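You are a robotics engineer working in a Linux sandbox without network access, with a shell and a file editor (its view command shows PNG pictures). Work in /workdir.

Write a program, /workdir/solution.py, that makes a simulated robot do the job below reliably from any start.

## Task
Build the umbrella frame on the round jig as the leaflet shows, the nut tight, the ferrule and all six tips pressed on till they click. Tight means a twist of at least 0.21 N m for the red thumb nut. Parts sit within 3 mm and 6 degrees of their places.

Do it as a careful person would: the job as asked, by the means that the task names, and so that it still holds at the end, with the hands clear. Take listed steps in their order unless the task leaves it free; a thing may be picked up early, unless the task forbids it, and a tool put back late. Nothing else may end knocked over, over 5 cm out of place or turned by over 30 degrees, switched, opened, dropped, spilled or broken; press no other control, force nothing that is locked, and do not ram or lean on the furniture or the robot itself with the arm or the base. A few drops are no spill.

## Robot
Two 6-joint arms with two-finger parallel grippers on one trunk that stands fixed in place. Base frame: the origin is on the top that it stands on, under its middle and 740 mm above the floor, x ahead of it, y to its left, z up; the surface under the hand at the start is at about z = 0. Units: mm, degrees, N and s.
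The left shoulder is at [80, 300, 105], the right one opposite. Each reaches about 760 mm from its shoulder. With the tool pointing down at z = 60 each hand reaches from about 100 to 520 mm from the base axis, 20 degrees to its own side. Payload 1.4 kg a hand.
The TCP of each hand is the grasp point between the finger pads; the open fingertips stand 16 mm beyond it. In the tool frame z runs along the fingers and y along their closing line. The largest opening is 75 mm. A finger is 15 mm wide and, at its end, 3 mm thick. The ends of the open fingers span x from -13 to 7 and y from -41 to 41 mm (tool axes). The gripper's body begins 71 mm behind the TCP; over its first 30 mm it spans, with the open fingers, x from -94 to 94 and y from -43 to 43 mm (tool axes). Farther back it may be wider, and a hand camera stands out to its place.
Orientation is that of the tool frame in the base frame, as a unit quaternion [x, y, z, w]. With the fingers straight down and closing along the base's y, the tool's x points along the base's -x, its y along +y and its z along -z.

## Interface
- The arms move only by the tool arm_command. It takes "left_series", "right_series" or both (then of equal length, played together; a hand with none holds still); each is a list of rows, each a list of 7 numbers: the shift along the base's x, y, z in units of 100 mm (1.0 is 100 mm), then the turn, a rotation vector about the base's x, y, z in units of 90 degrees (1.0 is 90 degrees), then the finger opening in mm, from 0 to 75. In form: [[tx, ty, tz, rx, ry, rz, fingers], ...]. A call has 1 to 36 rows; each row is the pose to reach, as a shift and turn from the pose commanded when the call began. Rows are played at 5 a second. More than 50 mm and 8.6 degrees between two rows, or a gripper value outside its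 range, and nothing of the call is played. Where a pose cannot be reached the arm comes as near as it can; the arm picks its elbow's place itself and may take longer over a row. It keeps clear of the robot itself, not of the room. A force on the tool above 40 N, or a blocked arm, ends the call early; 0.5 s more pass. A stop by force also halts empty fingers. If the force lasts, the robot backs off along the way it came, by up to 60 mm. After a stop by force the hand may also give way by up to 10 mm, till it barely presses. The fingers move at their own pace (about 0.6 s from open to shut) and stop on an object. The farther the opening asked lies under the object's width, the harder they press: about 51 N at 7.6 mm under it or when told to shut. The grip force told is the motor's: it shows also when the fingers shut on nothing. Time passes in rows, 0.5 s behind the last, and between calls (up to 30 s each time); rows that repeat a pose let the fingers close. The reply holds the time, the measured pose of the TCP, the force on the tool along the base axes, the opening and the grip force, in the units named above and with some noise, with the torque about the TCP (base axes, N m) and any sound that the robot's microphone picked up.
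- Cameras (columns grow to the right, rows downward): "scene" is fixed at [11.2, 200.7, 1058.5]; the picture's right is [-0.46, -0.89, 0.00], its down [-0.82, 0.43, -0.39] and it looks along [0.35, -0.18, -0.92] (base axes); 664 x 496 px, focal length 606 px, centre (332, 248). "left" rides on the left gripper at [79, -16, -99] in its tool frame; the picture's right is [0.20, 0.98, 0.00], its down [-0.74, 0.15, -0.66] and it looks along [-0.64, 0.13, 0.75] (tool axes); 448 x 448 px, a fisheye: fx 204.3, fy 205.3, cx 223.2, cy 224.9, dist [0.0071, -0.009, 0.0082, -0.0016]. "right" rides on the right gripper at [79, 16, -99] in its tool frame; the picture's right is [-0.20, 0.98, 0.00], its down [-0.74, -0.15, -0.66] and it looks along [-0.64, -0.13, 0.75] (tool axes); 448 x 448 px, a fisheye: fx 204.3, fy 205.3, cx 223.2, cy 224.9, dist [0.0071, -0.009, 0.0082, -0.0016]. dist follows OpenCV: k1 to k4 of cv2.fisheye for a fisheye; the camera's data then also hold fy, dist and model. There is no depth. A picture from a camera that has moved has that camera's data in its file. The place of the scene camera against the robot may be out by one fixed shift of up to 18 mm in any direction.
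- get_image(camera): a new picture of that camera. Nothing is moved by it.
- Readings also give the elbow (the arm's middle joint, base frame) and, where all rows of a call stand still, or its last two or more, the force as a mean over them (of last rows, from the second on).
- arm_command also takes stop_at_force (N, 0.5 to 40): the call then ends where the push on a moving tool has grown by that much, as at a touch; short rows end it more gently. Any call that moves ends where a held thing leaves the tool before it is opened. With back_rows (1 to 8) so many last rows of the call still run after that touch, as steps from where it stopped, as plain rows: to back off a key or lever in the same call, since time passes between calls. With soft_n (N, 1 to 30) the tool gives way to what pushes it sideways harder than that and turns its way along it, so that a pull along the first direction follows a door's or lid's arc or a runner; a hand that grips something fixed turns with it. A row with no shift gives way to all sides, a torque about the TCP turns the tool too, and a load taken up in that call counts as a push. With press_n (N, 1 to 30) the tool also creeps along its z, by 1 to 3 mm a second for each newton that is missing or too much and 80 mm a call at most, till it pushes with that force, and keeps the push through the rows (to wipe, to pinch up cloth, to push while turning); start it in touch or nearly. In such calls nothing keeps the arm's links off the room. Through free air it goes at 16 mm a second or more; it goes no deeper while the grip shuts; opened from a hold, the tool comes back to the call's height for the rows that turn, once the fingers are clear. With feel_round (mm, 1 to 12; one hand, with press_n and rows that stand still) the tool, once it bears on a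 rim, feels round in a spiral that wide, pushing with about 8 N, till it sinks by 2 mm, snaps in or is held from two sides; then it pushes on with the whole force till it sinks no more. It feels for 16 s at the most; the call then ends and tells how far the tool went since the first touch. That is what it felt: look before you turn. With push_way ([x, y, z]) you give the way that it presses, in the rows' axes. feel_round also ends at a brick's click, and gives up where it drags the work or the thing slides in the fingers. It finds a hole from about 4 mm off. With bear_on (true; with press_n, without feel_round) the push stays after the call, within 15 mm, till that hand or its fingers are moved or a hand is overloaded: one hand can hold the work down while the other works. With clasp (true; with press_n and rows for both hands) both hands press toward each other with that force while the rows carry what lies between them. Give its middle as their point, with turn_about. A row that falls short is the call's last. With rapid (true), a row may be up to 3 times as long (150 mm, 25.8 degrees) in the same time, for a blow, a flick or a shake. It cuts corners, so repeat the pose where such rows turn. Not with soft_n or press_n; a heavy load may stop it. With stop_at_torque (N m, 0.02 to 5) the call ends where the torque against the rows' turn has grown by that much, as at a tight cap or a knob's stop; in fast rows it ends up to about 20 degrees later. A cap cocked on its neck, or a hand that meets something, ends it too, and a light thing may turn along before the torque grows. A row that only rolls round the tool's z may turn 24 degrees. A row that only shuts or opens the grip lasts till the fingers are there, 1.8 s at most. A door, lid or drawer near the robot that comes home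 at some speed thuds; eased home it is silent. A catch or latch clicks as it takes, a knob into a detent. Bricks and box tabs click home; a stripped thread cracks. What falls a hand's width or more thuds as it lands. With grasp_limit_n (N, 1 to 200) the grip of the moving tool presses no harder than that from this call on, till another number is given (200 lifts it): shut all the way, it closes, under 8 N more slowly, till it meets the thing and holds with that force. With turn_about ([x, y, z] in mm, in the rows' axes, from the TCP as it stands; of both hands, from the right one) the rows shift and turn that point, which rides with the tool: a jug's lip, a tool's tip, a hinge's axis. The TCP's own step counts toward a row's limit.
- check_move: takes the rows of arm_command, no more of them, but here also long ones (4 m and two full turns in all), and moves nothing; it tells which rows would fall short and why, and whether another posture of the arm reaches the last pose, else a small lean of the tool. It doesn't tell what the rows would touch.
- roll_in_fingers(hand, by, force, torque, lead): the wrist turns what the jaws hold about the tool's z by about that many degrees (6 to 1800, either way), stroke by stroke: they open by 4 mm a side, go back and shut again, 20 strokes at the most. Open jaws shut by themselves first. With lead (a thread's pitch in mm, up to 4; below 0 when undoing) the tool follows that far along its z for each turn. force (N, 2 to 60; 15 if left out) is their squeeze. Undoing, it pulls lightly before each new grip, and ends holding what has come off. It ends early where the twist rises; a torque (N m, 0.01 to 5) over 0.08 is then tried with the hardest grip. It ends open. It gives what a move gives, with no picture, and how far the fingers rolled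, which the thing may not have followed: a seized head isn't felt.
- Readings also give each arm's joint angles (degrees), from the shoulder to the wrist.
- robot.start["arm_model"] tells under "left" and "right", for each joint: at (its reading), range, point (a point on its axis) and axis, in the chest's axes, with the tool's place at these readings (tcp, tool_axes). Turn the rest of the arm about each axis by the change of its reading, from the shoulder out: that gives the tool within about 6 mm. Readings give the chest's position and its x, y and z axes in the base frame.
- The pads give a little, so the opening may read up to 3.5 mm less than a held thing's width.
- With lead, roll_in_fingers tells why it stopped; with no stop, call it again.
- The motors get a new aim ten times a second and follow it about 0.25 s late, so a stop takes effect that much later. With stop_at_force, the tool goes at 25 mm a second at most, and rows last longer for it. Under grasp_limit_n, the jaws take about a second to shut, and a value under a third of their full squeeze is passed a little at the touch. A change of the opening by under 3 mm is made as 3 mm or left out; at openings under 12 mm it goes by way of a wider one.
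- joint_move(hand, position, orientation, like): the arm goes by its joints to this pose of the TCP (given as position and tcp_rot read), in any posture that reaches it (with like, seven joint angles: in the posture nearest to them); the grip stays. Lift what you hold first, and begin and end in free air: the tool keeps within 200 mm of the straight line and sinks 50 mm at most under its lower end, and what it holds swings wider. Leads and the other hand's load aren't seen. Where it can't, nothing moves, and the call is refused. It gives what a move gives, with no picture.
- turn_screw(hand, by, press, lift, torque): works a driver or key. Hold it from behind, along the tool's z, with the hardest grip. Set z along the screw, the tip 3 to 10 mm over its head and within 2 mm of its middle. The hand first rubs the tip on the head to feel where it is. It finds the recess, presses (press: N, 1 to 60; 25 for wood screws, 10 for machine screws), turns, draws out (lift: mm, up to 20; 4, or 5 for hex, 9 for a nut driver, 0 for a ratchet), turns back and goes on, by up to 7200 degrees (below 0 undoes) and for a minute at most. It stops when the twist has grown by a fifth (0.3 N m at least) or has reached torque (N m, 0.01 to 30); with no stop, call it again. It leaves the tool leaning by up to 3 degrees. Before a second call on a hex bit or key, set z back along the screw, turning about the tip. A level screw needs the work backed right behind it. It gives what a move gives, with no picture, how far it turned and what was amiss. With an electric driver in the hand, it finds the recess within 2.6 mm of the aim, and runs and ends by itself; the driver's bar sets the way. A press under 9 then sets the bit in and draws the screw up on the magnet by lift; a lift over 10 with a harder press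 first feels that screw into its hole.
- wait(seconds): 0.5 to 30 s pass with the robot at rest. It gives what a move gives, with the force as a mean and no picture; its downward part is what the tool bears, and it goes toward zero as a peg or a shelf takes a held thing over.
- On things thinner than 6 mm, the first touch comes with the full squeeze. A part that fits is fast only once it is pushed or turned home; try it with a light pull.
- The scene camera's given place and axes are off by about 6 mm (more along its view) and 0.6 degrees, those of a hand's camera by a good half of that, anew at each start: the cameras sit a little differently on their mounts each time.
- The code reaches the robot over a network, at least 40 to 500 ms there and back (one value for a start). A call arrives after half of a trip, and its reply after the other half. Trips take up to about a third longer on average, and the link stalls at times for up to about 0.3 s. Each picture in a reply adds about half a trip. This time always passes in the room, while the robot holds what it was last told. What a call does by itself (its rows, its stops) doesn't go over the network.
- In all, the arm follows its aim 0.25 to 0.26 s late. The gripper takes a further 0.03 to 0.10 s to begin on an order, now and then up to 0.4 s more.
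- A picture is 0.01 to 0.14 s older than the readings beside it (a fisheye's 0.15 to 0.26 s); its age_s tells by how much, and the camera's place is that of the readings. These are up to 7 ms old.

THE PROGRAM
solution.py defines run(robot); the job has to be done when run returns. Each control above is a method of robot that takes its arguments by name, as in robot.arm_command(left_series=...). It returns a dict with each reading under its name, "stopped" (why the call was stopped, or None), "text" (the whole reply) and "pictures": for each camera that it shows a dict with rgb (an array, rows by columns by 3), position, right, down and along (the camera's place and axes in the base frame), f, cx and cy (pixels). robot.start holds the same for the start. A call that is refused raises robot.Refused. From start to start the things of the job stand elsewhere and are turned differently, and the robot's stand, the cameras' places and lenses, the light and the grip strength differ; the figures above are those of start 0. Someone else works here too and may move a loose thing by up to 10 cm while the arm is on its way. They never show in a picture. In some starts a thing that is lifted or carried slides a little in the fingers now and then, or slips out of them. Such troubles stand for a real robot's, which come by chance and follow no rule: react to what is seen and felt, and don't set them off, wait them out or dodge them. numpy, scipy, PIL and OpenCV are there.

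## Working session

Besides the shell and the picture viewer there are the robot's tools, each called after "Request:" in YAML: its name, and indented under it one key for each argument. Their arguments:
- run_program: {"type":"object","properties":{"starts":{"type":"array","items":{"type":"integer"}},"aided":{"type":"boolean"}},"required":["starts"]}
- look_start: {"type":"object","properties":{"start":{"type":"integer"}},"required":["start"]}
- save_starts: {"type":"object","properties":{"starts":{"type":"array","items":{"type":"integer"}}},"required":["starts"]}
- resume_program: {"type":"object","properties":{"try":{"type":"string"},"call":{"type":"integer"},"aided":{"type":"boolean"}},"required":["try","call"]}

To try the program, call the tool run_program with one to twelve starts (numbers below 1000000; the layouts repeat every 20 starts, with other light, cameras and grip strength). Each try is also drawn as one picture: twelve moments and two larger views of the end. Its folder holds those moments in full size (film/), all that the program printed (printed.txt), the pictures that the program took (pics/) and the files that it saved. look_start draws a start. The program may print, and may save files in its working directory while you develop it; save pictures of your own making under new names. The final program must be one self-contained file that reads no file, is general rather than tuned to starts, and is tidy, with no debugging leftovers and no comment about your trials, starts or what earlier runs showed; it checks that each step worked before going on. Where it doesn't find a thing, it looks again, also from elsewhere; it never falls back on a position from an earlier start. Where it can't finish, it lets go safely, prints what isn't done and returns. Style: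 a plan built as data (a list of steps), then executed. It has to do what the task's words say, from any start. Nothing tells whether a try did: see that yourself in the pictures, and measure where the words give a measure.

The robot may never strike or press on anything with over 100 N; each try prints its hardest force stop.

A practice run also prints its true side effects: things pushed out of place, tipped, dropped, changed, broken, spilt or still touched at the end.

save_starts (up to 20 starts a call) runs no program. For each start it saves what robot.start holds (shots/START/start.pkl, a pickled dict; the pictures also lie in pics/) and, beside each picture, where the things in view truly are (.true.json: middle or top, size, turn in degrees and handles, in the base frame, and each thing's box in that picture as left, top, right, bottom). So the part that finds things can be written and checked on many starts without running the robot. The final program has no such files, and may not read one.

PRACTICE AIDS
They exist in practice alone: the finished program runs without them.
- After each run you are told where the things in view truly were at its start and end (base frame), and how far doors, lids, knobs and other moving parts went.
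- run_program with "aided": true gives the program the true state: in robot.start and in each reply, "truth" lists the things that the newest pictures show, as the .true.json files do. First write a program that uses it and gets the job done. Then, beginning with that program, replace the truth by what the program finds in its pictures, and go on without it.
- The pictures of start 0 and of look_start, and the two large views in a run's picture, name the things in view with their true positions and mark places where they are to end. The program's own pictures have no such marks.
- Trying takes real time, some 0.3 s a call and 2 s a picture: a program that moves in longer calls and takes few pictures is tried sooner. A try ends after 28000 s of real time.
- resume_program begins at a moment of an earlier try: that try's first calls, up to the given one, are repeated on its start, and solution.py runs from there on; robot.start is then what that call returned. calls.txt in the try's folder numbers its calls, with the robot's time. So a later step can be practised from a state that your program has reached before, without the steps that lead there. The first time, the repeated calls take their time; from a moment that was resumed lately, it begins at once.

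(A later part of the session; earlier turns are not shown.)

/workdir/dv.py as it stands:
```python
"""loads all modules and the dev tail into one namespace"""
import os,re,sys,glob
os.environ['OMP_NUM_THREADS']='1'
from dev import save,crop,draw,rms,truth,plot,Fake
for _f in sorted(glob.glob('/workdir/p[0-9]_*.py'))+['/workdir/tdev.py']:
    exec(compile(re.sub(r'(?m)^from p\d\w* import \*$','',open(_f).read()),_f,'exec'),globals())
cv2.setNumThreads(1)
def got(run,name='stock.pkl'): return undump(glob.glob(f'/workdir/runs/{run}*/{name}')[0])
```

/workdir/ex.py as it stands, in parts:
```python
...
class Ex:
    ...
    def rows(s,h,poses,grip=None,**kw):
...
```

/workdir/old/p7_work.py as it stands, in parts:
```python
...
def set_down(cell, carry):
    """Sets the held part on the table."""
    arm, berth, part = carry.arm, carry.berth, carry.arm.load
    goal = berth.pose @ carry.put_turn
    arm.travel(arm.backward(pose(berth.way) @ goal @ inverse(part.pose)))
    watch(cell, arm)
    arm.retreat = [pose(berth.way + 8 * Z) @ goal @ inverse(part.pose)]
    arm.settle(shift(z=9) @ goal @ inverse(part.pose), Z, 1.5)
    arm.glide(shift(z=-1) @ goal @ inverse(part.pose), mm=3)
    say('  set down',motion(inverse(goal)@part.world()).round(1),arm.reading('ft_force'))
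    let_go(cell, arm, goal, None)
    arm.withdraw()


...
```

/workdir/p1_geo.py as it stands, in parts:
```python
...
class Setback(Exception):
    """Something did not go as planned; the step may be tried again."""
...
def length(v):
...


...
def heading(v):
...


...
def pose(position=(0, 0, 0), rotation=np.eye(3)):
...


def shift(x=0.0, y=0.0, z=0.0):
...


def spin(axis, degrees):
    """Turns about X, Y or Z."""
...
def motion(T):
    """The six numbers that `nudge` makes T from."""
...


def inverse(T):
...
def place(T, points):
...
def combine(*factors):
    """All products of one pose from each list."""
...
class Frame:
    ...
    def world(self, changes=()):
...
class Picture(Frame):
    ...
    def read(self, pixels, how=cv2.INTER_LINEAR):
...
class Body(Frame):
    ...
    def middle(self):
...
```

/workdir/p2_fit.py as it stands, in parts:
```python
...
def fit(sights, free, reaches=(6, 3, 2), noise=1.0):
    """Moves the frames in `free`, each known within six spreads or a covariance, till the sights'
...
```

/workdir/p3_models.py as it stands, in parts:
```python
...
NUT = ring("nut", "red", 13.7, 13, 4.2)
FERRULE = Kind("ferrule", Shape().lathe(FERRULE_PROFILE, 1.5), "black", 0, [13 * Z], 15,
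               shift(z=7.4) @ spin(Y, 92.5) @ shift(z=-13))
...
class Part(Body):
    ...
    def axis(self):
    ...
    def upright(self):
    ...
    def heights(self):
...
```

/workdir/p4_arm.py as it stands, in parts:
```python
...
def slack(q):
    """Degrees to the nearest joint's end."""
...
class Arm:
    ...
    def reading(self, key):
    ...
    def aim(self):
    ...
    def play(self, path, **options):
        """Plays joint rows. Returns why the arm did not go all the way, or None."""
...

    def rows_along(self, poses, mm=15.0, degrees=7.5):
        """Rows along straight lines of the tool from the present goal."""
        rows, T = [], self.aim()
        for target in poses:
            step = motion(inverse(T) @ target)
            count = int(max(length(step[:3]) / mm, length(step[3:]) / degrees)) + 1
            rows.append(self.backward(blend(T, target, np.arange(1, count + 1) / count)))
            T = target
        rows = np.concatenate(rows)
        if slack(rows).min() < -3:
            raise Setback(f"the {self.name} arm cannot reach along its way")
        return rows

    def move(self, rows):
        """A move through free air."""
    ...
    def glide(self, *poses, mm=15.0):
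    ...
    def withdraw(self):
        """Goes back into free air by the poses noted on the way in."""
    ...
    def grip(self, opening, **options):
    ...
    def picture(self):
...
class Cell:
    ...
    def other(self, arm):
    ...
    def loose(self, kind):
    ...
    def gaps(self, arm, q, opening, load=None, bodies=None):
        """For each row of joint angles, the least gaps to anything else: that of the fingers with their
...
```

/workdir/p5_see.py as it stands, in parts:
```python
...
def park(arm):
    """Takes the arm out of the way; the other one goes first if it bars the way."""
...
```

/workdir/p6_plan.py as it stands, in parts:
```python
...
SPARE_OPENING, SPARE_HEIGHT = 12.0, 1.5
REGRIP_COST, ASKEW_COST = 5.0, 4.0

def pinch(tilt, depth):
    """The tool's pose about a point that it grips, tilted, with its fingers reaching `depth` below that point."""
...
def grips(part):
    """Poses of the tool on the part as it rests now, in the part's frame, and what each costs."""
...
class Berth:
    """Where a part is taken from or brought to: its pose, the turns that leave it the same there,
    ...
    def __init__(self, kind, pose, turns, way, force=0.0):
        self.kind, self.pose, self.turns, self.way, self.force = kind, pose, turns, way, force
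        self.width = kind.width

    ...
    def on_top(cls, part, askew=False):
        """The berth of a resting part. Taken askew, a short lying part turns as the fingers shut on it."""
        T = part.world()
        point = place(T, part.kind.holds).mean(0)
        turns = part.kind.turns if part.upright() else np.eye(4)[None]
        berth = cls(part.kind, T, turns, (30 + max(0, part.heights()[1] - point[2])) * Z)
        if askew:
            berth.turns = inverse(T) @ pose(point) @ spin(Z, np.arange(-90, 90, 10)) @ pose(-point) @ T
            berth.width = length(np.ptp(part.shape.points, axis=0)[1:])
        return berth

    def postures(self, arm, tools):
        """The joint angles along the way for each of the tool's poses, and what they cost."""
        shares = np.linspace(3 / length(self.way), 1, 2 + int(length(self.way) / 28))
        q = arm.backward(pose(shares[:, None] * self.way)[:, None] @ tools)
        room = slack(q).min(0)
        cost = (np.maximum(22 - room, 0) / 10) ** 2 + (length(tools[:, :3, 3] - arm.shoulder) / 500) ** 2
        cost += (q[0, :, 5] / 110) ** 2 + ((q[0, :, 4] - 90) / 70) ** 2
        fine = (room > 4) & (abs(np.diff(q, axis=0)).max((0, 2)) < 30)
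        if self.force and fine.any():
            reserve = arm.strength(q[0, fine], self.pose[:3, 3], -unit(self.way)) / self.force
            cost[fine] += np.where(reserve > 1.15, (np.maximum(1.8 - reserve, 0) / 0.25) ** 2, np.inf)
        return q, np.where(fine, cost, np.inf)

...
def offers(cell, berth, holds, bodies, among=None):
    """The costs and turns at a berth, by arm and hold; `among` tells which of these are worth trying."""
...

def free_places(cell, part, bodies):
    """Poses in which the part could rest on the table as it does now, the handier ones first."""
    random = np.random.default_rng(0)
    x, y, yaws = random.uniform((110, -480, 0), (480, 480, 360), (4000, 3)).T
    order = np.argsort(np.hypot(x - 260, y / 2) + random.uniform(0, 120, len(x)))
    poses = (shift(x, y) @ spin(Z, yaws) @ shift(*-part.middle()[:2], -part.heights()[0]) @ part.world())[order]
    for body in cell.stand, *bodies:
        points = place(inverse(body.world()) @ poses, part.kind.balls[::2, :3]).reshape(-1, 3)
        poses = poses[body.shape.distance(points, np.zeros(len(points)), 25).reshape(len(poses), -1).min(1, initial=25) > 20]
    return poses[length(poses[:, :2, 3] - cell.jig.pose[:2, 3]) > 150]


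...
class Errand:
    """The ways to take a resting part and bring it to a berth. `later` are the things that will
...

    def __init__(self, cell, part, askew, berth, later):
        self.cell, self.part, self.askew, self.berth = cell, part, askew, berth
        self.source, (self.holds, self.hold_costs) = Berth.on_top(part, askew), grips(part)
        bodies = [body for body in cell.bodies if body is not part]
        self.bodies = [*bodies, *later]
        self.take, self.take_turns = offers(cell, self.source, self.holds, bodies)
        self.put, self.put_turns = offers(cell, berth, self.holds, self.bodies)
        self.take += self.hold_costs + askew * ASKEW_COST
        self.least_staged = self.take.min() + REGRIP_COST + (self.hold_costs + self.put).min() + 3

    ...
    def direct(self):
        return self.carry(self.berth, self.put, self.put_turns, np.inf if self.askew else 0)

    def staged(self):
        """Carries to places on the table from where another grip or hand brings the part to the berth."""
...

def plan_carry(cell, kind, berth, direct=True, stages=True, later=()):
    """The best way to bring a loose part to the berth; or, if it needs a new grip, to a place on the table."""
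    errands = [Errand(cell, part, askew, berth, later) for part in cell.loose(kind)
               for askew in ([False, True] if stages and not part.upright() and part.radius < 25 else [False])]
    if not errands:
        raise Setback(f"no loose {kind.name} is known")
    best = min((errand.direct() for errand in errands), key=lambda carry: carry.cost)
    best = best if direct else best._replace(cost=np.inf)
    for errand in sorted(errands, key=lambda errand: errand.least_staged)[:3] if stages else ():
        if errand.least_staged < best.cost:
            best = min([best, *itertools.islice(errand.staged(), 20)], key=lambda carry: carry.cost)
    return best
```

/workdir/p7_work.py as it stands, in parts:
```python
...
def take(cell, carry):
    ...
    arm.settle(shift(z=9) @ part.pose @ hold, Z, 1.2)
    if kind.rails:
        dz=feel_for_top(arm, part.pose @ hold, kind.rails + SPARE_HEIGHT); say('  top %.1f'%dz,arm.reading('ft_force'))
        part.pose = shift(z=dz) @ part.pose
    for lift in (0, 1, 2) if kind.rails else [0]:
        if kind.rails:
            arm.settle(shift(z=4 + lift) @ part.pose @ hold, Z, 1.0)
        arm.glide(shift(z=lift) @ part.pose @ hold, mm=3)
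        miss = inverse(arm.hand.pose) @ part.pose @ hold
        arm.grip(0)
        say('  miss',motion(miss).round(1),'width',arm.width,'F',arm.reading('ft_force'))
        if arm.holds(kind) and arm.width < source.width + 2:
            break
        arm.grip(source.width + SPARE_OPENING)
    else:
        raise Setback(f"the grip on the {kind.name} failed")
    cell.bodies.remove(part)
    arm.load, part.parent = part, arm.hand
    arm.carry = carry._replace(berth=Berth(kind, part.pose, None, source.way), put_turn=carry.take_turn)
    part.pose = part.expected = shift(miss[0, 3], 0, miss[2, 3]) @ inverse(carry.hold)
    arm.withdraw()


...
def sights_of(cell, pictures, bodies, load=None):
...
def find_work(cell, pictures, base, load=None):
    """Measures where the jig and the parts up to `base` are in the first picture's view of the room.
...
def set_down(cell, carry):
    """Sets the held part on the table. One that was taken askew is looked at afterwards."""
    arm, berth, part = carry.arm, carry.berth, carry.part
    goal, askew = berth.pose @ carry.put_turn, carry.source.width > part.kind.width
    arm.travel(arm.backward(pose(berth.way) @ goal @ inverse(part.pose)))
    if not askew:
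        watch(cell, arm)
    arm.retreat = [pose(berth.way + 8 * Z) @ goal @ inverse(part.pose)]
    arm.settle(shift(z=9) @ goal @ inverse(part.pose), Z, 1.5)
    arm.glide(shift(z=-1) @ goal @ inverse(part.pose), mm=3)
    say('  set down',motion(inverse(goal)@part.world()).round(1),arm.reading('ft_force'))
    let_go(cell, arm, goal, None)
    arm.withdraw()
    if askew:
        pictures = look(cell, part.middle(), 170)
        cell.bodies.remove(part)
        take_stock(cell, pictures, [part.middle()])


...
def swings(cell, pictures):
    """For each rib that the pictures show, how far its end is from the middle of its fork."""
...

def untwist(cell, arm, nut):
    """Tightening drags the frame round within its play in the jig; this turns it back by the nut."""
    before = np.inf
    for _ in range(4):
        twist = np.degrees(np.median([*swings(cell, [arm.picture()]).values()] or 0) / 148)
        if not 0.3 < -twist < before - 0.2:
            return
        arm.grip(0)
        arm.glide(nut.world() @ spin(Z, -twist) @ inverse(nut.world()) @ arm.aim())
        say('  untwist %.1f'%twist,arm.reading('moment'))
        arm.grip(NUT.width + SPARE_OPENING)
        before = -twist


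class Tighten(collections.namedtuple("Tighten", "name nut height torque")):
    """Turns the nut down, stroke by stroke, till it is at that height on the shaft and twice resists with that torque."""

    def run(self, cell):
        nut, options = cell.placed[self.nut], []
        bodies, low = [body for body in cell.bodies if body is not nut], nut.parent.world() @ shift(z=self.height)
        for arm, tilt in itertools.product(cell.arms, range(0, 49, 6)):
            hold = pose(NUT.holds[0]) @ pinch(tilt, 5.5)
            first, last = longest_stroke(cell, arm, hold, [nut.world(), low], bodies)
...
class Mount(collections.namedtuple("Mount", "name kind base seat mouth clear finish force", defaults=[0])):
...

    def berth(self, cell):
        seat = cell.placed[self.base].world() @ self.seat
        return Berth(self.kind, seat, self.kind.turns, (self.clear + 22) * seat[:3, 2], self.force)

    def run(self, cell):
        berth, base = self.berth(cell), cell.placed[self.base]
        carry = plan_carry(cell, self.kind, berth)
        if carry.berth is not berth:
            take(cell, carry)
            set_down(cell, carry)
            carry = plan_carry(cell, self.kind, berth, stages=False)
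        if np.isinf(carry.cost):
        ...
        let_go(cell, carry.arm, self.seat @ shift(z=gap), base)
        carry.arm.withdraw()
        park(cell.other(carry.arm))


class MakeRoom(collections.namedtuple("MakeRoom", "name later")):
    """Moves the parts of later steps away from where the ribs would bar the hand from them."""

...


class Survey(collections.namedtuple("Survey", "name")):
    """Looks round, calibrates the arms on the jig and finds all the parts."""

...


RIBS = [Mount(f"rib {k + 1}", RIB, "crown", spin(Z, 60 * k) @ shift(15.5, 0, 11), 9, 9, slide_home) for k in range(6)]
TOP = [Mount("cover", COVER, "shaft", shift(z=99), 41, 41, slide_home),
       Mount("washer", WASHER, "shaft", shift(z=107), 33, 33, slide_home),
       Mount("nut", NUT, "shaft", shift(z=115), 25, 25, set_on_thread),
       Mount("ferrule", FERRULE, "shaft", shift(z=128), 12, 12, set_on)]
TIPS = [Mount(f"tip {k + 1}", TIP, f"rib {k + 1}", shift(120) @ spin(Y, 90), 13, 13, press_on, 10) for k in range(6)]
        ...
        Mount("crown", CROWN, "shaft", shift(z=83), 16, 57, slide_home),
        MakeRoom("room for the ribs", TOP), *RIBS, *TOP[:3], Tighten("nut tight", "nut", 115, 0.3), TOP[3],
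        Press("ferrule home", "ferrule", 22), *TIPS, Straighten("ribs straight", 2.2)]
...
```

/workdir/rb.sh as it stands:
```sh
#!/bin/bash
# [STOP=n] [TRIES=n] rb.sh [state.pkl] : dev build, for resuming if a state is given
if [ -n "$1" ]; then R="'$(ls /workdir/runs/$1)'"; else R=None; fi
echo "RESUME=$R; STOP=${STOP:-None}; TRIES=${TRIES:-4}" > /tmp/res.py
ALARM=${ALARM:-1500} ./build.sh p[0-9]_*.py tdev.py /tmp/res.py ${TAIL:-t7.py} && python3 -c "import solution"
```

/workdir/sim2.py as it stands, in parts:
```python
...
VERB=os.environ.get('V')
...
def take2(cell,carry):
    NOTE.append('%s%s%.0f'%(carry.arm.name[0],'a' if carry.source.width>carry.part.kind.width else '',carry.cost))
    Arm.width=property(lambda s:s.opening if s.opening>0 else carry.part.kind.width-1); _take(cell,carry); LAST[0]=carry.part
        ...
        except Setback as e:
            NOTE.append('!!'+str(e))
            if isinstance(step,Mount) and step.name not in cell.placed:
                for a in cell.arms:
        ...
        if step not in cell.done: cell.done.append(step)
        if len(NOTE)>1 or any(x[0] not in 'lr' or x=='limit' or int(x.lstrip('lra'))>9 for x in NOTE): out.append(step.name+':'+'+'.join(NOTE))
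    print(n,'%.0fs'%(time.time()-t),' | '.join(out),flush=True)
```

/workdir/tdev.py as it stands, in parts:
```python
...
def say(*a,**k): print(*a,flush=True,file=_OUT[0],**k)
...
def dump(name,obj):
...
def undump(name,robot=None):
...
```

```bash
cd /workdir; cat > q17.py <<'E'
from dv import *
np.set_printoptions(precision=0,suppress=True,linewidth=170)
n=int(sys.argv[1])
st=got(f'04[234]_start{n}','lookround.pkl'); cell=st['cell']
f=cell.loose(FERRULE)[0]; bodies=[b for b in cell.bodies if b is not f]
T=f.world(); point=place(T,f.kind.holds)[0]; b=Berth.on_top(f)
print(heading(f.axis()))
for yaw in range(-180,180,10):
    out='%4d '%yaw
    for arm in cell.arms:
        holds=np.array([inverse(T)@pose(point)@spin(Z,yaw)@pinch(t,5.9) for t in range(-42,73,6)])
        q,cost=b.postures(arm,b.pose@holds)
        for i in range(len(holds)):
            if np.isinf(cost[i]): out+='.'; continue
            g=cell.gaps(arm,q[:,i],40,bodies=bodies).min(1); gl=cell.gaps(arm,q[:,i],40,bodies=bodies[1:2]).min(1)
            out+='L' if gl[1]<5 else 'f' if g[0]<2 else 'b' if g[1]<0 else str(min(9,int(g[1])))
        out+='   '
    print(out)
E
python3 q17.py 22
```

```text
-145.3133900867159
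-180 ....................   ....................   
-170 ....................   ....................   
-160 ....................   ....................   
-150 ffffffff............   ....................   
-140 fffffff.............   ....................   
-130 ....................   ....................   
-120 ....................   ....................   
-110 ...........fffffLLLL   ....................   
-100 ..........ffffffLLLL   ....................   
 -90 ..........ffffffLLLL   ....................   
 -80 .........fffffffLLLL   Lfffff..............   
 -70 .........fffffffLLLL   LLLff...............   
 -60 .........fffffffLLLL   ....................   
 -50 .........fffffffLLLL   ....................   
 -40 .........fffffffLLLL   ....................   
 -30 .........fffffffLLLL   ............ffffLLLL   
 -20 .........fffffffLLLL   ...........fffffLLLL   
 -10 .........fffffffLLLL   ...........fffffLLLL   
   0 .........bffffffLLLL   ...........fffffLLLL   
  10 .........bbbffffLLLL   ..........bbffffLLLL   
  20 ..........bbbbbbLLLL   ..........bbbbbbLLLL   
  30 ..........bbffffLLLL   ..........bbffffLLLL   
  40 ...........fffffLLLL   ..........bfffffLLLL   
  50 ....................   ..........ffffffLLLL   
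  60 ....................   ..........ffffffLLLL   
  70 LLLLfff.............   ..........ffffffLLLL   
  80 LLfffff.............   ...........fffffLLLL   
  90 ffff................   ...........fffffLLLL   
 100 ....................   ............ffffLLLL   
 110 ....................   .............fffLLLL   
 120 ....................   ....................   
 130 ....................   ....................   
 140 ....................   ....................   
 150 ....................   ffffff..............   
 160 ....................   fffff...............   
 170 ....................   ....................   
```

```bash
cd /workdir; python3 - <<'E'
s=open('p6_plan.py').read()
a=s.index('        self.width = kind.width'); b=s.index('    def postures(')
s=s[:a]+'''        self.width, self.rough = kind.width, False

    @classmethod
    def on_top(cls, part):
        rise = 30 + max(0, part.heights()[1] - place(part.world(), part.kind.holds)[:, 2].min())
        return cls(part.kind, part.world(), part.kind.turns if part.upright() else np.eye(4)[None], rise * Z)

    @classmethod
    def last_resorts(cls, part):
        """Berths for taking a short lying part with the hand leaning sideways or set askew, so that the part turns in the grip."""
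        T, leans = part.world(), np.array([-16, -8, 8, 16])
        axes = pose(place(T, part.kind.holds[0])) @ spin(Z, heading(part.axis()))
        for turns, width in [(combine(spin(Z, [-15, 0, 15]), shift(z=0.16 * abs(leans)) @ spin(X, leans)), part.kind.width),
                             (spin(Z, np.arange(-90, 90, 10)), length(np.ptp(part.shape.points, axis=0)[1:]))]:
            berth = cls.on_top(part)
            berth.turns, berth.width, berth.rough = inverse(T) @ axes @ turns @ inverse(axes) @ T, width, True
            yield berth

'''+s[b:]
s=s.replace('''    def __init__(self, cell, part, askew, berth, later):
        self.cell, self.part, self.askew, self.berth = cell, part, askew, berth
        self.source, (self.holds, self.hold_costs) = Berth.on_top(part, askew), grips(part)
''','''    def __init__(self, cell, part, source, berth, later):
        self.cell, self.part, self.source, self.berth = cell, part, source, berth
        self.holds, self.hold_costs = grips(part)
''')
s=s.replace("askew * ASKEW_COST","source.rough * ROUGH_COST").replace("ASKEW_COST = 5.0, 4.0","ROUGH_COST = 5.0, 6.0").replace("np.inf if self.askew else 0","np.inf if self.source.rough else 0")
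a=s.index('def plan_carry(')
s=s[:a]+'''def plan_carry(cell, parts, berth, direct=True, stages=True, later=()):
    """The best way to bring one of the parts to the berth; or, if it needs a new grip, to a place on the table."""
    errands = [Errand(cell, part, Berth.on_top(part), berth, later) for part in parts]
    errands += [Errand(cell, part, source, berth, later) for part in parts
                if stages and part.radius < 25 and not part.upright() and part.heights()[0] < 5 for source in Berth.last_resorts(part)]
    if not errands:
        raise Setback(f"no loose {berth.kind.name} is known")
    best = min((errand.direct() for errand in errands), key=lambda carry: carry.cost)
    best = best if direct else best._replace(cost=np.inf)
    for errand in sorted(errands, key=lambda errand: errand.least_staged)[:3] if stages else ():
        if errand.least_staged < best.cost:
            best = min([best, *itertools.islice(errand.staged(), 20)], key=lambda carry: carry.cost)
    return best
'''
open('p6_plan.py','w').write(s)

s=open('p7_work.py').read()
s=s.replace('''        miss = inverse(arm.hand.pose) @ part.pose @ hold
        arm.grip(0)
        say('  miss',motion(miss).round(1),''','''        miss = place(inverse(arm.hand.pose) @ part.pose, kind.holds[0]) - place(inverse(carry.hold), kind.holds[0])
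        arm.grip(0)
        say('  miss',miss.round(1),''')
s=s.replace("shift(miss[0, 3], 0, miss[2, 3]) @ inverse(carry.hold)","pose(miss * [1, 0, 1]) @ inverse(carry.hold)")
s=s.replace("One that was taken askew is looked at afterwards.","One that was taken in a rough grip is looked for afterwards.")
s=s.replace('''    goal, askew = berth.pose @ carry.put_turn, carry.source.width > part.kind.width
''','''    goal = berth.pose @ carry.put_turn
''').replace("    if not askew:\n","    if not carry.source.rough:\n").replace("    if askew:\n","    if carry.source.rough:\n")
s=s.replace("plan_carry(cell, self.kind, berth","plan_carry(cell, cell.loose(self.kind), berth")
s=s.replace('''    def berth(self, cell):
        seat = cell.placed[self.base].world() @ self.seat
''','''    def berth(self, base):
        seat = base.world() @ self.seat
''').replace('''        berth, base = self.berth(cell), cell.placed[self.base]
''','''        base = cell.placed[self.base]
        berth = self.berth(base)
''')
a=s.index('class MakeRoom('); b=s.index('class Survey(')
s=s[:a]+'''class MakeRoom(collections.namedtuple("MakeRoom", "name coming later")):
    """Moves the parts of the later steps away from where the coming ones would bar the hand from them."""

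    def run(self, cell):
        bases = dict(cell.placed)
        for step in self.coming:
            bases[step.name] = Part(step.kind, step.seat, bases[step.base])
        coming = [bases[step.name] for step in self.coming]
        for step in self.later:
            berth = step.berth(bases[step.base])
            for part in cell.loose(step.kind):
                if take_cost(cell, part, coming) > max(take_cost(cell, part, []) + 1, 5):
                    carry = plan_carry(cell, [part], berth, direct=False, later=[b for b in coming if b is not bases.get(step.name)])
                    if np.isfinite(carry.cost):
                        take(cell, carry)
                        set_down(cell, carry)


'''+s[b:]
s=s.replace('MakeRoom("room for the ribs", TOP)','MakeRoom("room for the ribs", RIBS + TIPS, TOP + TIPS[:1])')
open('p7_work.py','w').write(s)
s=open('p6_plan.py').read()
s=s.replace('''def free_places(''','''def take_cost(cell, part, later):
    """What the best plain grip on a resting part costs once the later things are there, too."""
    holds, costs = grips(part)
    return (offers(cell, Berth.on_top(part), holds, [body for body in [*cell.bodies, *later] if body is not part])[0] + costs).min()


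def free_places(''')
open('p6_plan.py','w').write(s)
s=open('sim2.py').read()
s=s.replace("'a' if carry.source.width>carry.part.kind.width else ''","'a'*carry.source.rough+'a'*int(carry.source.width>carry.part.kind.width)").replace("NOTE.append('%s%s%.0f'%(carry.arm.name[0],","NOTE.append('%s%s%.0f'%(carry.arm.name[0],")
s=s.replace("if len(NOTE)>1 or any(","if step.name.startswith('tip') and len(NOTE)==2 and NOTE[0][1]!='a' and NOTE[1][0]!='!': continue\n        if len(NOTE)>1 or step.name[:4]=='room' and NOTE or any(")
open('sim2.py','w').write(s)
E
cat > all20.sh <<'E'
#!/bin/bash
(timeout 560 python3 sim2.py $1 $2 21 22 23 24 25 26 27 28 29 30 > /tmp/a.txt 2>&1 &  timeout 560 python3 sim2.py $1 $2 31 32 33 34 35 36 37 38 39 40 > /tmp/b.txt 2>&1; wait); cat /tmp/a.txt /tmp/b.txt
E
chmod +x all20.sh; ./all20.sh 0 0
```

```text
21 32s room for the ribs:r10 | rib 3:r8+l2 | rib 6:r9+l2
22 31s room for the ribs:l9 | rib 4:r8+r2 | ferrule:!!no grip serves for the ferrule
23 30s room for the ribs:r13+l10 | rib 4:r8+r2 | rib 6:r8+r2 | ferrule:ra15+r2
24 31s room for the ribs:r11
25 33s room for the ribs:r10 | rib 2:r9+l2
26 30s rib 6:r9+l2 | ferrule:l8+l1
27 31s room for the ribs:l10
28 32s rib 4:r8+r2 | ferrule:ra15+l1
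29 32s 
30 43s room for the ribs:r11 | rib 6:r9+r3 | ferrule:r11+l1
31 26s 
32 31s rib 1:r9+r2 | rib 2:r10+r3 | rib 6:r10+l2
33 30s room for the ribs:l8
34 34s room for the ribs:r9+l10+r13
35 30s 
36 24s tip 3:r10
37 35s nut:l10+r2
38 28s rib 3:r8+l1 | rib 6:r10+l2
39 29s 
40 34s room for the ribs:r10
```

```bash
cd /workdir; cat > q18.py <<'E'
from dv import *
np.set_printoptions(precision=0,suppress=True,linewidth=170)
n=int(sys.argv[1])
st=got(f'04[234]_start{n}','lookround.pkl'); cell=st['cell']
f=cell.loose(FERRULE)[0]; bodies=[b for b in cell.bodies if b is not f]
T=f.world(); point=place(T,f.kind.holds)[0]; b=Berth.on_top(f)
for yaw in heading(f.axis())+np.array([-30,-15,0,15,30,150,165,180,195,210]):
  for lean in (-24,-16,-8,0,8,16,24):
    out=''
    for arm in cell.arms:
        holds=np.array([inverse(T)@pose(point+.16*abs(lean)*Z)@spin(Z,yaw)@spin(X,lean)@pinch(t,5.9) for t in range(-42,43,6)])
        q,cost=b.postures(arm,b.pose@holds)
        for i in range(len(holds)):
            if np.isinf(cost[i]): out+='.'; continue
            g=cell.gaps(arm,q[:,i],27,bodies=bodies).min(1); gl=cell.gaps(arm,q[:,i],27,bodies=[]).min(1)
            out+='T' if gl[0]<2 else 'f' if g[0]<2 else 'b' if g[1]<0 else str(min(9,int(g[1])))
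        out+='   '
    if out.strip(' .'): print('%4d %3d'%(yaw,lean),out)
E
python3 q18.py 22
```

```text
-160  24 Tf.............   ...............   
-145  -8 Tff............   ...............   
-145   0 fffffff........   ...............   
-145   8 Tfffffffff.....   ...............   
-145  16 Tfffffffff.....   ...............   
-145  24 Tfffffffff.....   ...............   
-130   8 Tfffffffffff...   ...............   
-130  16 Tffffffffffffbb   ...............   
-130  24 Tfffffffffffff.   ...............   
-115   8 .....ffffffffff   ...............   
-115  16 ..ffffffffffff9   ...............   
-115  24 Tfffffffffffff9   ...............   
   4 -24 .......60bbffff   .............ff   
   4 -16 .......992bffff   ............fff   
   4  -8 ........6bfffff   ...........ffff   
   4   0 .........bfffff   ..........fffff   
   4   8 ...........bfff   ..........bbfff   
   4  16 ............fff   .........bbffff   
   4  24 .............ff   ........6bbffff   
  19 -24 .....f9995bffff   ............fff   
  19 -16 ......5992bffff   ...........ffff   
  19  -8 ........93fffff   ...........ffff   
  19   0 ..........bffff   ..........bffff   
  19   8 ............fff   ..........bffff   
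  19  16 .............ff   .........2bffff   
  19  24 ...............   .........3bffff   
  34 -24 ...ff79992bffff   ...........ffff   
  34 -16 ....f19992bffff   ..........bffff   
  34  -8 .......993bbfff   ..........bbfff   
  34   0 ..........bffff   ..........bffff   
  34   8 ..............f   ..........bffff   
  34  16 ...............   ..........bffff   
  34  24 ...............   ..........bffff   
  49 -24 Tfff99997bbffff   ..........bffff   
  49 -16 .fff29996bbffff   ..........bffff   
  49  -8 ....f5994bfffff   ..........fffff   
  49   0 ...............   ..........fffff   
  49   8 ...............   ...........ffff   
  49  16 ...............   ...........ffff   
  49  24 ...............   ...........ffff   
  64 -24 Tf899996bbffff.   .........bfffff   
  64 -16 Tf099997bfffff.   .........ffffff   
  64  -8 Tff29996bfff...   ..........fffff   
  64   0 ..ff...........   ..........fffff   
  64   8 ...............   ...........ffff   
  64  16 ...............   ............fff   
  64  24 ...............   ............bff   
```

```bash
cd /workdir; sed -i 's/if take_cost(cell, part, coming) > max(/if take_cost(cell, part, coming) >= max(/' p7_work.py; python3 sim2.py 0 0 22; ./all20.sh 1 0
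```

```text
22 34s room for the ribs:la15+l9 | rib 4:r8+r2
21 33s room for the ribs:r12 | rib 3:r8+l1 | rib 6:r9+l2
22 33s room for the ribs:la14+l8 | rib 4:r8+r2 | tip 2:l11
23 32s room for the ribs:ra15+r13+l10 | rib 4:r8+r1 | rib 6:r8+r2
24 31s room for the ribs:r11 | tip 2:l10
25 32s room for the ribs:r10 | rib 2:r9+l2
26 31s ferrule:l8+l1
27 34s room for the ribs:l10 | tip 2:l11
28 34s room for the ribs:ra15 | rib 4:r8+r2
29 31s tip 6:r10+!!the right arm cannot reach along its way
30 40s room for the ribs:r11 | rib 6:r9+r3 | ferrule:r11+l1
31 27s tip 3:r10
32 31s rib 2:r9+l3 | rib 6:r10+l2
33 29s room for the ribs:l9
34 33s room for the ribs:r9+l10 | tip 6:!!no grip serves for the tip 6
35 27s 
36 24s 
37 33s nut:l10+r2 | ferrule:l9+l1
38 30s rib 3:r8+l1 | rib 6:r10+l2
39 29s ferrule:r9+l2 | tip 2:l11
40 33s room for the ribs:r10
```

```bash
cd /workdir; ./all20.sh 2 1
```

```text
21 30s rib 3:r8+l1 | rib 6:r9+l2
22 31s room for the ribs:r10+l11 | rib 4:r8+r2
23 33s room for the ribs:r13+l10 | rib 4:r8+r2 | rib 6:r8+r2 | ferrule:r10+l2
24 30s 
25 29s rib 2:r9+l3 | tip 2:l11
26 30s rib 6:r9+l2 | ferrule:l8+l1
27 32s room for the ribs:l10
28 32s rib 4:r8+r2 | cover:!!no grip serves for the cover | tip 2:l11
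29 36s rib 6:r8+r2
30 36s rib 6:r11+r4 | tip 2:l10
31 27s 
32 33s rib 2:r9+l2 | rib 6:r10+l2
33 29s room for the ribs:l8
34 36s room for the ribs:r10+l11+r15
35 30s room for the ribs:r10
36 30s 
37 30s 
38 31s rib 3:r8+l1 | rib 6:r10+l2
39 33s 
40 29s 
```

```bash
cd /workdir; cat >> sim2.py <<'E'
    if os.environ.get('DUMP'): pass
E
python3 - <<'E'
s=open('/workdir/sim2.py').read()
s=s.replace("            NOTE.append('!!'+str(e))\n","            NOTE.append('!!'+str(e)); dump('/tmp/simfail_%d.pkl'%n,cell)\n            if VERB: import traceback; traceback.print_exc()\n").replace("    if os.environ.get('DUMP'): pass\n","")
open('/workdir/sim2.py','w').write(s)
E
(V=1 python3 sim2.py 1 0 29 2>&1 | tail -32 | cut -c1-200 > /tmp/a.txt & python3 sim2.py 1 0 34; wait); cat /tmp/a.txt; python3 sim2.py 2 1 28
cat > q19.py <<'E'
from dv import *
np.set_printoptions(precision=0,suppress=True,linewidth=170)
cell=undump('/tmp/simfail_%s.pkl'%sys.argv[1]); kind=globals()[sys.argv[2]]
f=cell.loose(kind)[0]; print(f.middle(),heading(f.axis()),'jig',cell.jig.pose[:3,3],heading(cell.jig.pose[:,0]))
T=f.world(); point=place(T,f.kind.holds)[0]; b=Berth.on_top(f)
for label,bodies in ('now',[b for b in cell.bodies if b is not f]),('empty',[b for b in cell.bodies if b is not f and not b.parent]):
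  print(label)
  for yaw in heading(f.axis())+np.array([-30,-15,0,15,30,150,165,180,195,210]) if not f.upright() else range(0,360,30):
    out=''
    for arm in cell.arms:
        holds=np.array([inverse(T)@pose(point)@spin(Z,yaw)@pinch(t,2.5) for t in range(-42,73,6)])
        q,cost=b.postures(arm,b.pose@holds)
        for i in range(len(holds)):
            if np.isinf(cost[i]): out+='.'; continue
            g=cell.gaps(arm,q[:,i],kind.width+12,bodies=bodies).min(1); gl=cell.gaps(arm,q[:,i],kind.width+12,bodies=[]).min(1)
            out+='T' if gl[0]<2 else 'S' if gl[1]<5 else 'f' if g[0]<2 else 'b' if g[1]<0 else str(min(9,int(g[1])))
        out+='   '
    if out.strip(' .'): print('%4d'%(yaw),out)
E
python3 q19.py 34 TIP; python3 q19.py 28 COVER
```

```text
34 37s room for the ribs:r9+l10 | tip 6:!!no grip serves for the tip 6
  witness 80 1.03 -> 0.37 5 [ 59. -26. 136.  41. 109.  87.] [-104.   73.   57.]
  first tilt 28 [ 43.  -1. 115.  59.  62.  71.]
  watch 0 100 [ 0.  0. 14.  0. -0.  0.] inhand [ 0. -0.  0.  0.] 
  watch 0 100 [-0. -0.  4. -0.  0. -0.] inhand [ 0. -0.  0.  0.] 
  enter [-0. -0. -8. -0. -0. -0.] (0, 0, 0) []
  watch 0 100 [-0. -0. -8. -0. -0. -0.] inhand [ 0. -0.  0.  0.] 
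take tip left 0 match 1.00 [0. 0. 0. 0. 0. 0.]
  top 0.0 (0, 0, 0)
  miss [-0. -0. -0.] width 11 F (0, 0, 0)
  witness 80 0.93 -> 0.22 12 [ 16. -18. 116.  57.  66. -57.] [  55. -114.   87.]
  first tilt 32 [ 80.  27.  79.  42.  88. -72.]
  watch 0 100 [ 0. -0. 14.  0.  0. -0.] inhand [-0.  0.  0.  0.] 
  watch 0 100 [-0.  0.  4. -0. -0.  0.] inhand [-0.  0.  0.  0.] 
  enter [ 0.  0. -8. -0.  0. -0.] (0, 0, 0) []
  watch 0 100 [ 0.  0. -8. -0.  0. -0.] inhand [-0.  0.  0.  0.] 
take tip left 0 match 1.00 [0. 0. 0. 0. 0. 0.]
  top 0.0 (0, 0, 0)
  miss [-0. -0.  0.] width 11 F (0, 0, 0)
  set down [ 1. -0.  0. -0. -0.  0.] (0, 0, 0)
take tip right 0 match 1.00 [0. 0. 0. 0. 0. 0.]
  top 0.0 (0, 0, 0)
  miss [-0.  0.  0.] width 11 F (0, 0, 0)
  witness 9 1.03 -> 0.61 0 [ 75.   6.  97.  47. 122. 102.] [-227.  125.  117.]
  first tilt 28 [ 27.  -1. 115.  64. 117. -61.]
  watch 0 100 [ 0. -0. 14. -0. -0.  0.] inhand [ 0. -0.  0.  0.] 
  watch 0 100 [ 0.  0.  4. -0. -0.  0.] inhand [ 0. -0.  0.  0.] 
  enter [ 0. -0. -8. -0. -0. -0.] (0, 0, 0) []
  watch 0 100 [ 0. -0. -8. -0. -0. -0.] inhand [ 0. -0.  0.  0.] 
take tip right 0 match 1.00 [0. 0. 0. 0. 0. 0.]
  top 0.0 (0, 0, 0)
  miss [-0. -0.  0.] width 11 F (0, 0, 0)
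29 33s tip 6:r10+!!the right arm cannot reach along its way
28 31s rib 4:r8+r2 | cover:!!no grip serves for the cover | tip 2:l11
[504.  30.   4.] -89.68286171225157 jig [368. -42.   0.] 32.98173646919235
now
   0 ..........bbbbffSSSS   ............bbffSSSS   
  30 ...........bbbbbSSSS   ...........bbbbbSSSS   
  60 ....................   ...........fffffSSSS   
  90 ffffff..............   .............fffSSSS   
 150 ....................   fff.................   
 210 ffbbbbb.............   ....................   
 270 ...........fffffSSSS   ....................   
 300 ..........ffffffSSSS   ....................   
 330 ..........ffffffSSSS   ...............fSSSS   
empty
   0 ..........4bbbffSSSS   ............bbffSSSS   
  30 ...........2bbbbSSSS   ...........2bbbbSSSS   
  60 ....................   ...........fffffSSSS   
  90 ffffff..............   .............fffSSSS   
 150 ....................   fff.................   
 210 ffbbbbb.............   ....................   
 270 ...........fffffSSSS   ....................   
 300 ..........ffffffSSSS   ....................   
 330 ..........ffffffSSSS   ...............fSSSS   Traceback (most recent call last):
  File "/workdir/q19.py", line 3, in <module>
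    cell=undump('/tmp/simfail_%s.pkl'%sys.argv[1]); kind=globals()[sys.argv[2]]
  File "/workdir/tdev.py", line 21, in undump
    with open(name,'rb') as f: return U(f).load()
                                      ~~~~~~~~~^^
AttributeError: Can't get attribute 'thread' on <module '__main__' from '/workdir/q19.py'>
```

```bash
cd /workdir; sed -i '1a def thread(): pass' q19.py; python3 q19.py 34 TIP;  V=1 python3 sim2.py 1 0 29 2>&1 >/dev/null | tail -22 | cut -c1-200
```

```text
[471.  85.  16.] 3.0639813238257374 jig [376. -35.   0.] 32.0426487391617
now
 -26 ........fffffbbbbSSS   ...................S   
 -11 ........fffffbbbbSSS   ..............bbbSSS   
   3 ........fffffbbbbSSS   .............bbbbSSS   
  18 ........bbbbbbbbbSSS   ............bbbbbSSS   
  33 ........bbbbbffffSSS   ............bffffSSS   
 213 fffffff.............   ....................   
empty
 -26 ........667999955SSS   ...................S   
 -11 ........21359992bSSS   ..............92bSSS   
   3 ........bbbbbbbbbSSS   .............22bbSSS   
  18 ........330bbbbbbSSS   ............bbbbbSSS   
  33 ........993bbffffSSS   ............bffffSSS   
 213 fffffff.............   ....................   
Traceback (most recent call last):
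  File "/workdir/sim2.py", line 50, in <module>
    step.run(cell)
    ~~~~~~~~^^^^^^
  File "/workdir/p7_work.py", line 486, in run
    take(cell, carry)
    ~~~~^^^^^^^^^^^^^
  File "/workdir/sim2.py", line 18, in take2
    Arm.width=property(lambda s:s.opening if s.opening>0 else carry.part.kind.width-1); _take(cell,carry); LAST[0]=carry.part
                                                                                        ~~~~~^^^^^^^^^^^^
  File "/workdir/p7_work.py", line 51, in take
    arm.withdraw()
    ~~~~~~~~~~~~^^
  File "/workdir/p4_arm.py", line 232, in withdraw
    self.glide(*poses, mm=10)
    ~~~~~~~~~~^^^^^^^^^^^^^^^
  File "/workdir/p4_arm.py", line 205, in glide
    self.move(self.rows_along(poses, mm))
              ~~~~~~~~~~~~~~~^^^^^^^^^^^
  File "/workdir/p4_arm.py", line 195, in rows_along
    raise Setback(f"the {self.name} arm cannot reach along its way")
dv.Setback: the right arm cannot reach along its way
```

```bash
cd /workdir; python3 - <<'E'
s=open('p6_plan.py').read()
a=s.index('    @classmethod\n    def last_resorts'); b=s.index('    def postures(')
s=s[:a]+'''    @classmethod
    def last_resorts(cls, part):
        """Berths for taking a short lying part with the hand askew or leaning sideways, so that the part turns in the grip."""
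        T, leans = part.world(), np.array([0] if part.kind.rails else [-16, -8, 0, 8, 16])
        axes = pose(place(T, part.kind.holds[0])) @ spin(Z, heading(part.axis()))
        manners = [(combine(spin(Z, [-20, -10, 0, 10, 20]), shift(z=0.16 * abs(leans)) @ spin(X, leans)), part.kind.width),
                   (spin(Z, np.arange(-90, 90, 10)), length(np.ptp(part.shape.points, axis=0)[1:]))]
        for turns, width in manners[:2 if part.heights()[0] < 5 else 1] if part.radius < 25 and not part.upright() else ():
            berth = cls.on_top(part)
            berth.turns, berth.width, berth.rough = inverse(T) @ axes @ turns @ inverse(axes) @ T, width, True
            yield berth

'''+s[b:]
s=s.replace('''    errands = [Errand(cell, part, Berth.on_top(part), berth, later) for part in parts]
    errands += [Errand(cell, part, source, berth, later) for part in parts
                if stages and part.radius < 25 and not part.upright() and part.heights()[0] < 5 for source in Berth.last_resorts(part)]
''','''    errands = [Errand(cell, part, source, berth, later) for part in parts
               for source in [Berth.on_top(part), *(Berth.last_resorts(part) if stages else ())]]
''')
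open('p6_plan.py','w').write(s)
s=open('p7_work.py').read()
s=s.replace("arm.width < source.width + 2:","arm.width < source.width + (5 if source.rough else 2):")
open('p7_work.py','w').write(s)
s=open('p4_arm.py').read()
s=s.replace('''        rows = np.concatenate(rows)
        if slack(rows).min() < -3:
            raise Setback(f"the {self.name} arm cannot reach along its way")
        return rows
''','''        rows = np.concatenate(rows)
        in_reach = np.minimum.accumulate(slack(rows)) > -3
        if not in_reach[0 if partly else -1]:
            raise Setback(f"the {self.name} arm cannot reach along its way")
        return rows[in_reach]
''').replace('''    def rows_along(self, poses, mm=15.0, degrees=7.5):
        """Rows along straight lines of the tool from the present goal."""''','''    def rows_along(self, poses, mm=15.0, degrees=7.5, partly=False):
        """Rows along straight lines of the tool from the present goal; if `partly`, as far as the arm reaches."""''')
s=s.replace("            self.glide(*poses, mm=10)","            self.move(self.rows_along(poses, 10, partly=True))")
open('p4_arm.py','w').write(s)
E
python3 sim2.py 1 0 29 34; ./all20.sh 3 0
```

```text
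29 35s tip 6:r10
34 40s room for the ribs:r9+l10+la17
21 35s room for the ribs:r10 | rib 3:r8+l2 | rib 6:r9+l2 | tip 2:l10
22 38s room for the ribs:la14+l8 | rib 4:r8+r2
23 37s room for the ribs:ra15+l13 | rib 4:r8+r1 | rib 6:r8+r2
24 33s room for the ribs:r11
25 34s room for the ribs:r10 | rib 2:r9+l2
26 33s ferrule:l8+l1
27 35s room for the ribs:l9
28 38s room for the ribs:la15 | rib 4:r8+r2 | tip 2:l10
29 36s 
30 46s room for the ribs:r10+ra15 | rib 6:r9+r3 | tip 2:l10
31 28s 
32 39s rib 2:r10+l2 | rib 6:r10+l2
33 37s ferrule:r11+r1
34 35s room for the ribs:r9+l10+r13
35 32s 
36 27s 
37 38s runner:l11+l2 | nut:l10+r2
38 32s rib 3:r8+l1 | rib 6:r10+l2
39 34s ferrule:r9+r2 | tip 2:l10
40 36s room for the ribs:r10
```

```bash
cd /workdir; sed -n '/stroke/,/nut tight/p' runs/042_start22/printed.txt | tail -14;  sed -n '/stroke/,/nut tight/p' runs/042_start24/printed.txt | tail -10; sed -n '/stroke/,/nut tight/p' runs/042_start23/printed.txt | tail -10; cat l1.py
```

```text
  stroke 459 gap 3.26 [0.08, 0.08, 0.08] [-1.1, -2.4, -0.7] None []
  stroke 464 gap 3.00 [0.14, 0.05, 0.13] [-2.8, -6.1, -0.6] None []
  stroke 469 gap 2.51 [0.07, 0.0, 0.06] [-1.6, -3.2, -0.4] None []
  stroke 474 gap 1.97 [0.05, -0.06, 0.11] [-0.5, -3.9, -0.5] None []
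  stroke 479 gap 1.48 [0.07, -0.1, 0.02] [-3.5, -5.3, -0.1] None []
  stroke 484 gap 0.90 [0.04, 0.12, 0.13] [2.4, 0.6, 0.9] None []
  stroke 489 gap 0.54 [-0.01, 0.0, 0.12] [-1.6, -3.7, 0.1] None []
  stroke 494 gap 0.10 [0.0, 0.01, 0.07] [-0.4, -1.3, -1.0] None []
  stroke 499 gap -0.22 [0.05, 0.1, 0.14] [0.0, -1.1, -0.1] stopped in row 18  []
  stroke 504 gap -0.31 [-0.08, 0.07, 0.08] [-2.5, -0.9, -0.5] stopped in row 4 ( []
  swings 506 [-6.3 -6.7 -6.4 -6.8 -4.6]
  untwist -2.5 [0.07, -0.03, 0.0]
  swings 510 [-6.3 -6.6 -6.6 -7.  -4.9]
DONE nut tight 511 1083.9
  stroke 478 gap 1.46 [0.09, 0.0, 0.09] [-3.7, -5.9, -2.5] None []
  stroke 483 gap 1.06 [0.01, -0.01, 0.06] [-2.9, -6.7, -2.7] None []
  stroke 488 gap 0.69 [0.16, 0.0, 0.16] [1.4, -1.3, -1.6] None []
  stroke 493 gap 0.32 [0.05, -0.05, 0.14] [1.6, 0.2, -0.6] None []
  stroke 498 gap -0.06 [-0.02, 0.09, 0.12] [-1.5, -1.4, -0.3] stopped in row 10  []
  stroke 503 gap -0.08 [-0.02, 0.08, 0.07] [-1.3, -0.6, -0.6] stopped in row 4 ( []
  swings 505 [-6.2 -6.8 -6.9 -6.8 -3.9]
  untwist -2.6 [0.05, -0.01, -0.05]
  swings 509 [-6.5 -6.2 -7.  -7.  -4.3]
DONE nut tight 510 1108.6
  stroke 465 gap 1.51 [0.05, 0.09, 0.08] [3.7, 1.6, 2.2] None []
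  stroke 470 gap 0.91 [-0.02, 0.05, 0.1] [0.1, -0.8, 0.8] None []
  stroke 475 gap 0.43 [-0.02, 0.01, 0.1] [-4.1, -2.2, -0.2] None []
  stroke 480 gap 0.09 [-0.01, 0.03, 0.07] [-1.2, -1.5, 0.1] None []
  stroke 485 gap -0.06 [0.07, 0.02, 0.08] [0.7, -0.9, 0.4] stopped in row 19  []
  stroke 490 gap -0.37 [0.01, 0.01, -0.03] [-2.3, -1.1, -0.1] stopped in row 4 ( []
  swings 492 [-6.2 -7.  -6.5 -6.8 -6.7 -5.5]
  untwist -2.6 [0.03, -0.02, 0.01]
  swings 496 [-6.4 -6.7 -6.7 -7.1 -7.  -6.2]
DONE nut tight 497 1033.9
from dv import *
L=got(sys.argv[1],'log.pkl'); a,b=int(sys.argv[2]),int(sys.argv[3])
for n,c,args,r in L:
    if a<=n<=b and c!='get_image':
        h='left' if 'left_series' in args else 'right'; rows=np.array(args.get(h+'_series',[[0]*7]))
        print(n,h[0],len(rows),(rows[-1,:3]*100).round(1),{k:v for k,v in args.items() if 'series' not in k} or '',r['clock'],r[h+'_position'],r[h+'_ft_force'],r[h+'_grip_width'],r['stopped'] or '',[ (k,v) for k,v in r.items() if not re.match('left_|right_|chest|clock|text|stopped',k)] or '')
```

```bash
cd /workdir; python3 - <<'E'
s=open('p7_work.py').read()
a=s.index('def untwist('); b=s.index('class Tighten(')
s=s[:a]+'''def untwist(cell, arm, nut):
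    """Tightening drags the frame round within its play in the jig; this turns it back gently by the nut."""
    arm.grip(0)
    for _ in range(5):
        twist = np.degrees(np.median([*swings(cell, [arm.picture()]).values()] or 0) / 148)
        if twist > -0.3:
            break
        rows = arm.rows_along([nut.world() @ spin(Z, -twist) @ inverse(nut.world()) @ arm.aim()], degrees=1)
        stop = arm.play(np.r_[rows, rows[-1:]], stop_at_torque=0.15)
        say('  untwist %.1f'%twist,arm.reading('moment'),stop)
        if stop:
            break
    arm.grip(NUT.width + SPARE_OPENING)
    swings(cell, [arm.picture()])


'''+s[b:]
s=s.replace('''        carry.arm.withdraw()
        park(cell.other(carry.arm))
''','''        carry.arm.withdraw()
        _p=[carry.arm.picture()]; find_work(cell,_p,base); _s=sights_of(cell,_p,[carry.part]); fit(_s,{carry.part:(.6,.6,1.5,1,1,1.5)},(4,3,2),.5)
        say('  after',CALLS[0],'%.2f'%_s[0].match,len(_s[0].points),motion(inverse(carry.part.expected)@carry.part.pose).round(1)); carry.part.pose=carry.part.expected
        park(cell.other(carry.arm))
''')
open('p7_work.py','w').write(s)
E
ALARM=5400 ./rb.sh
```

```text
(no output)
```

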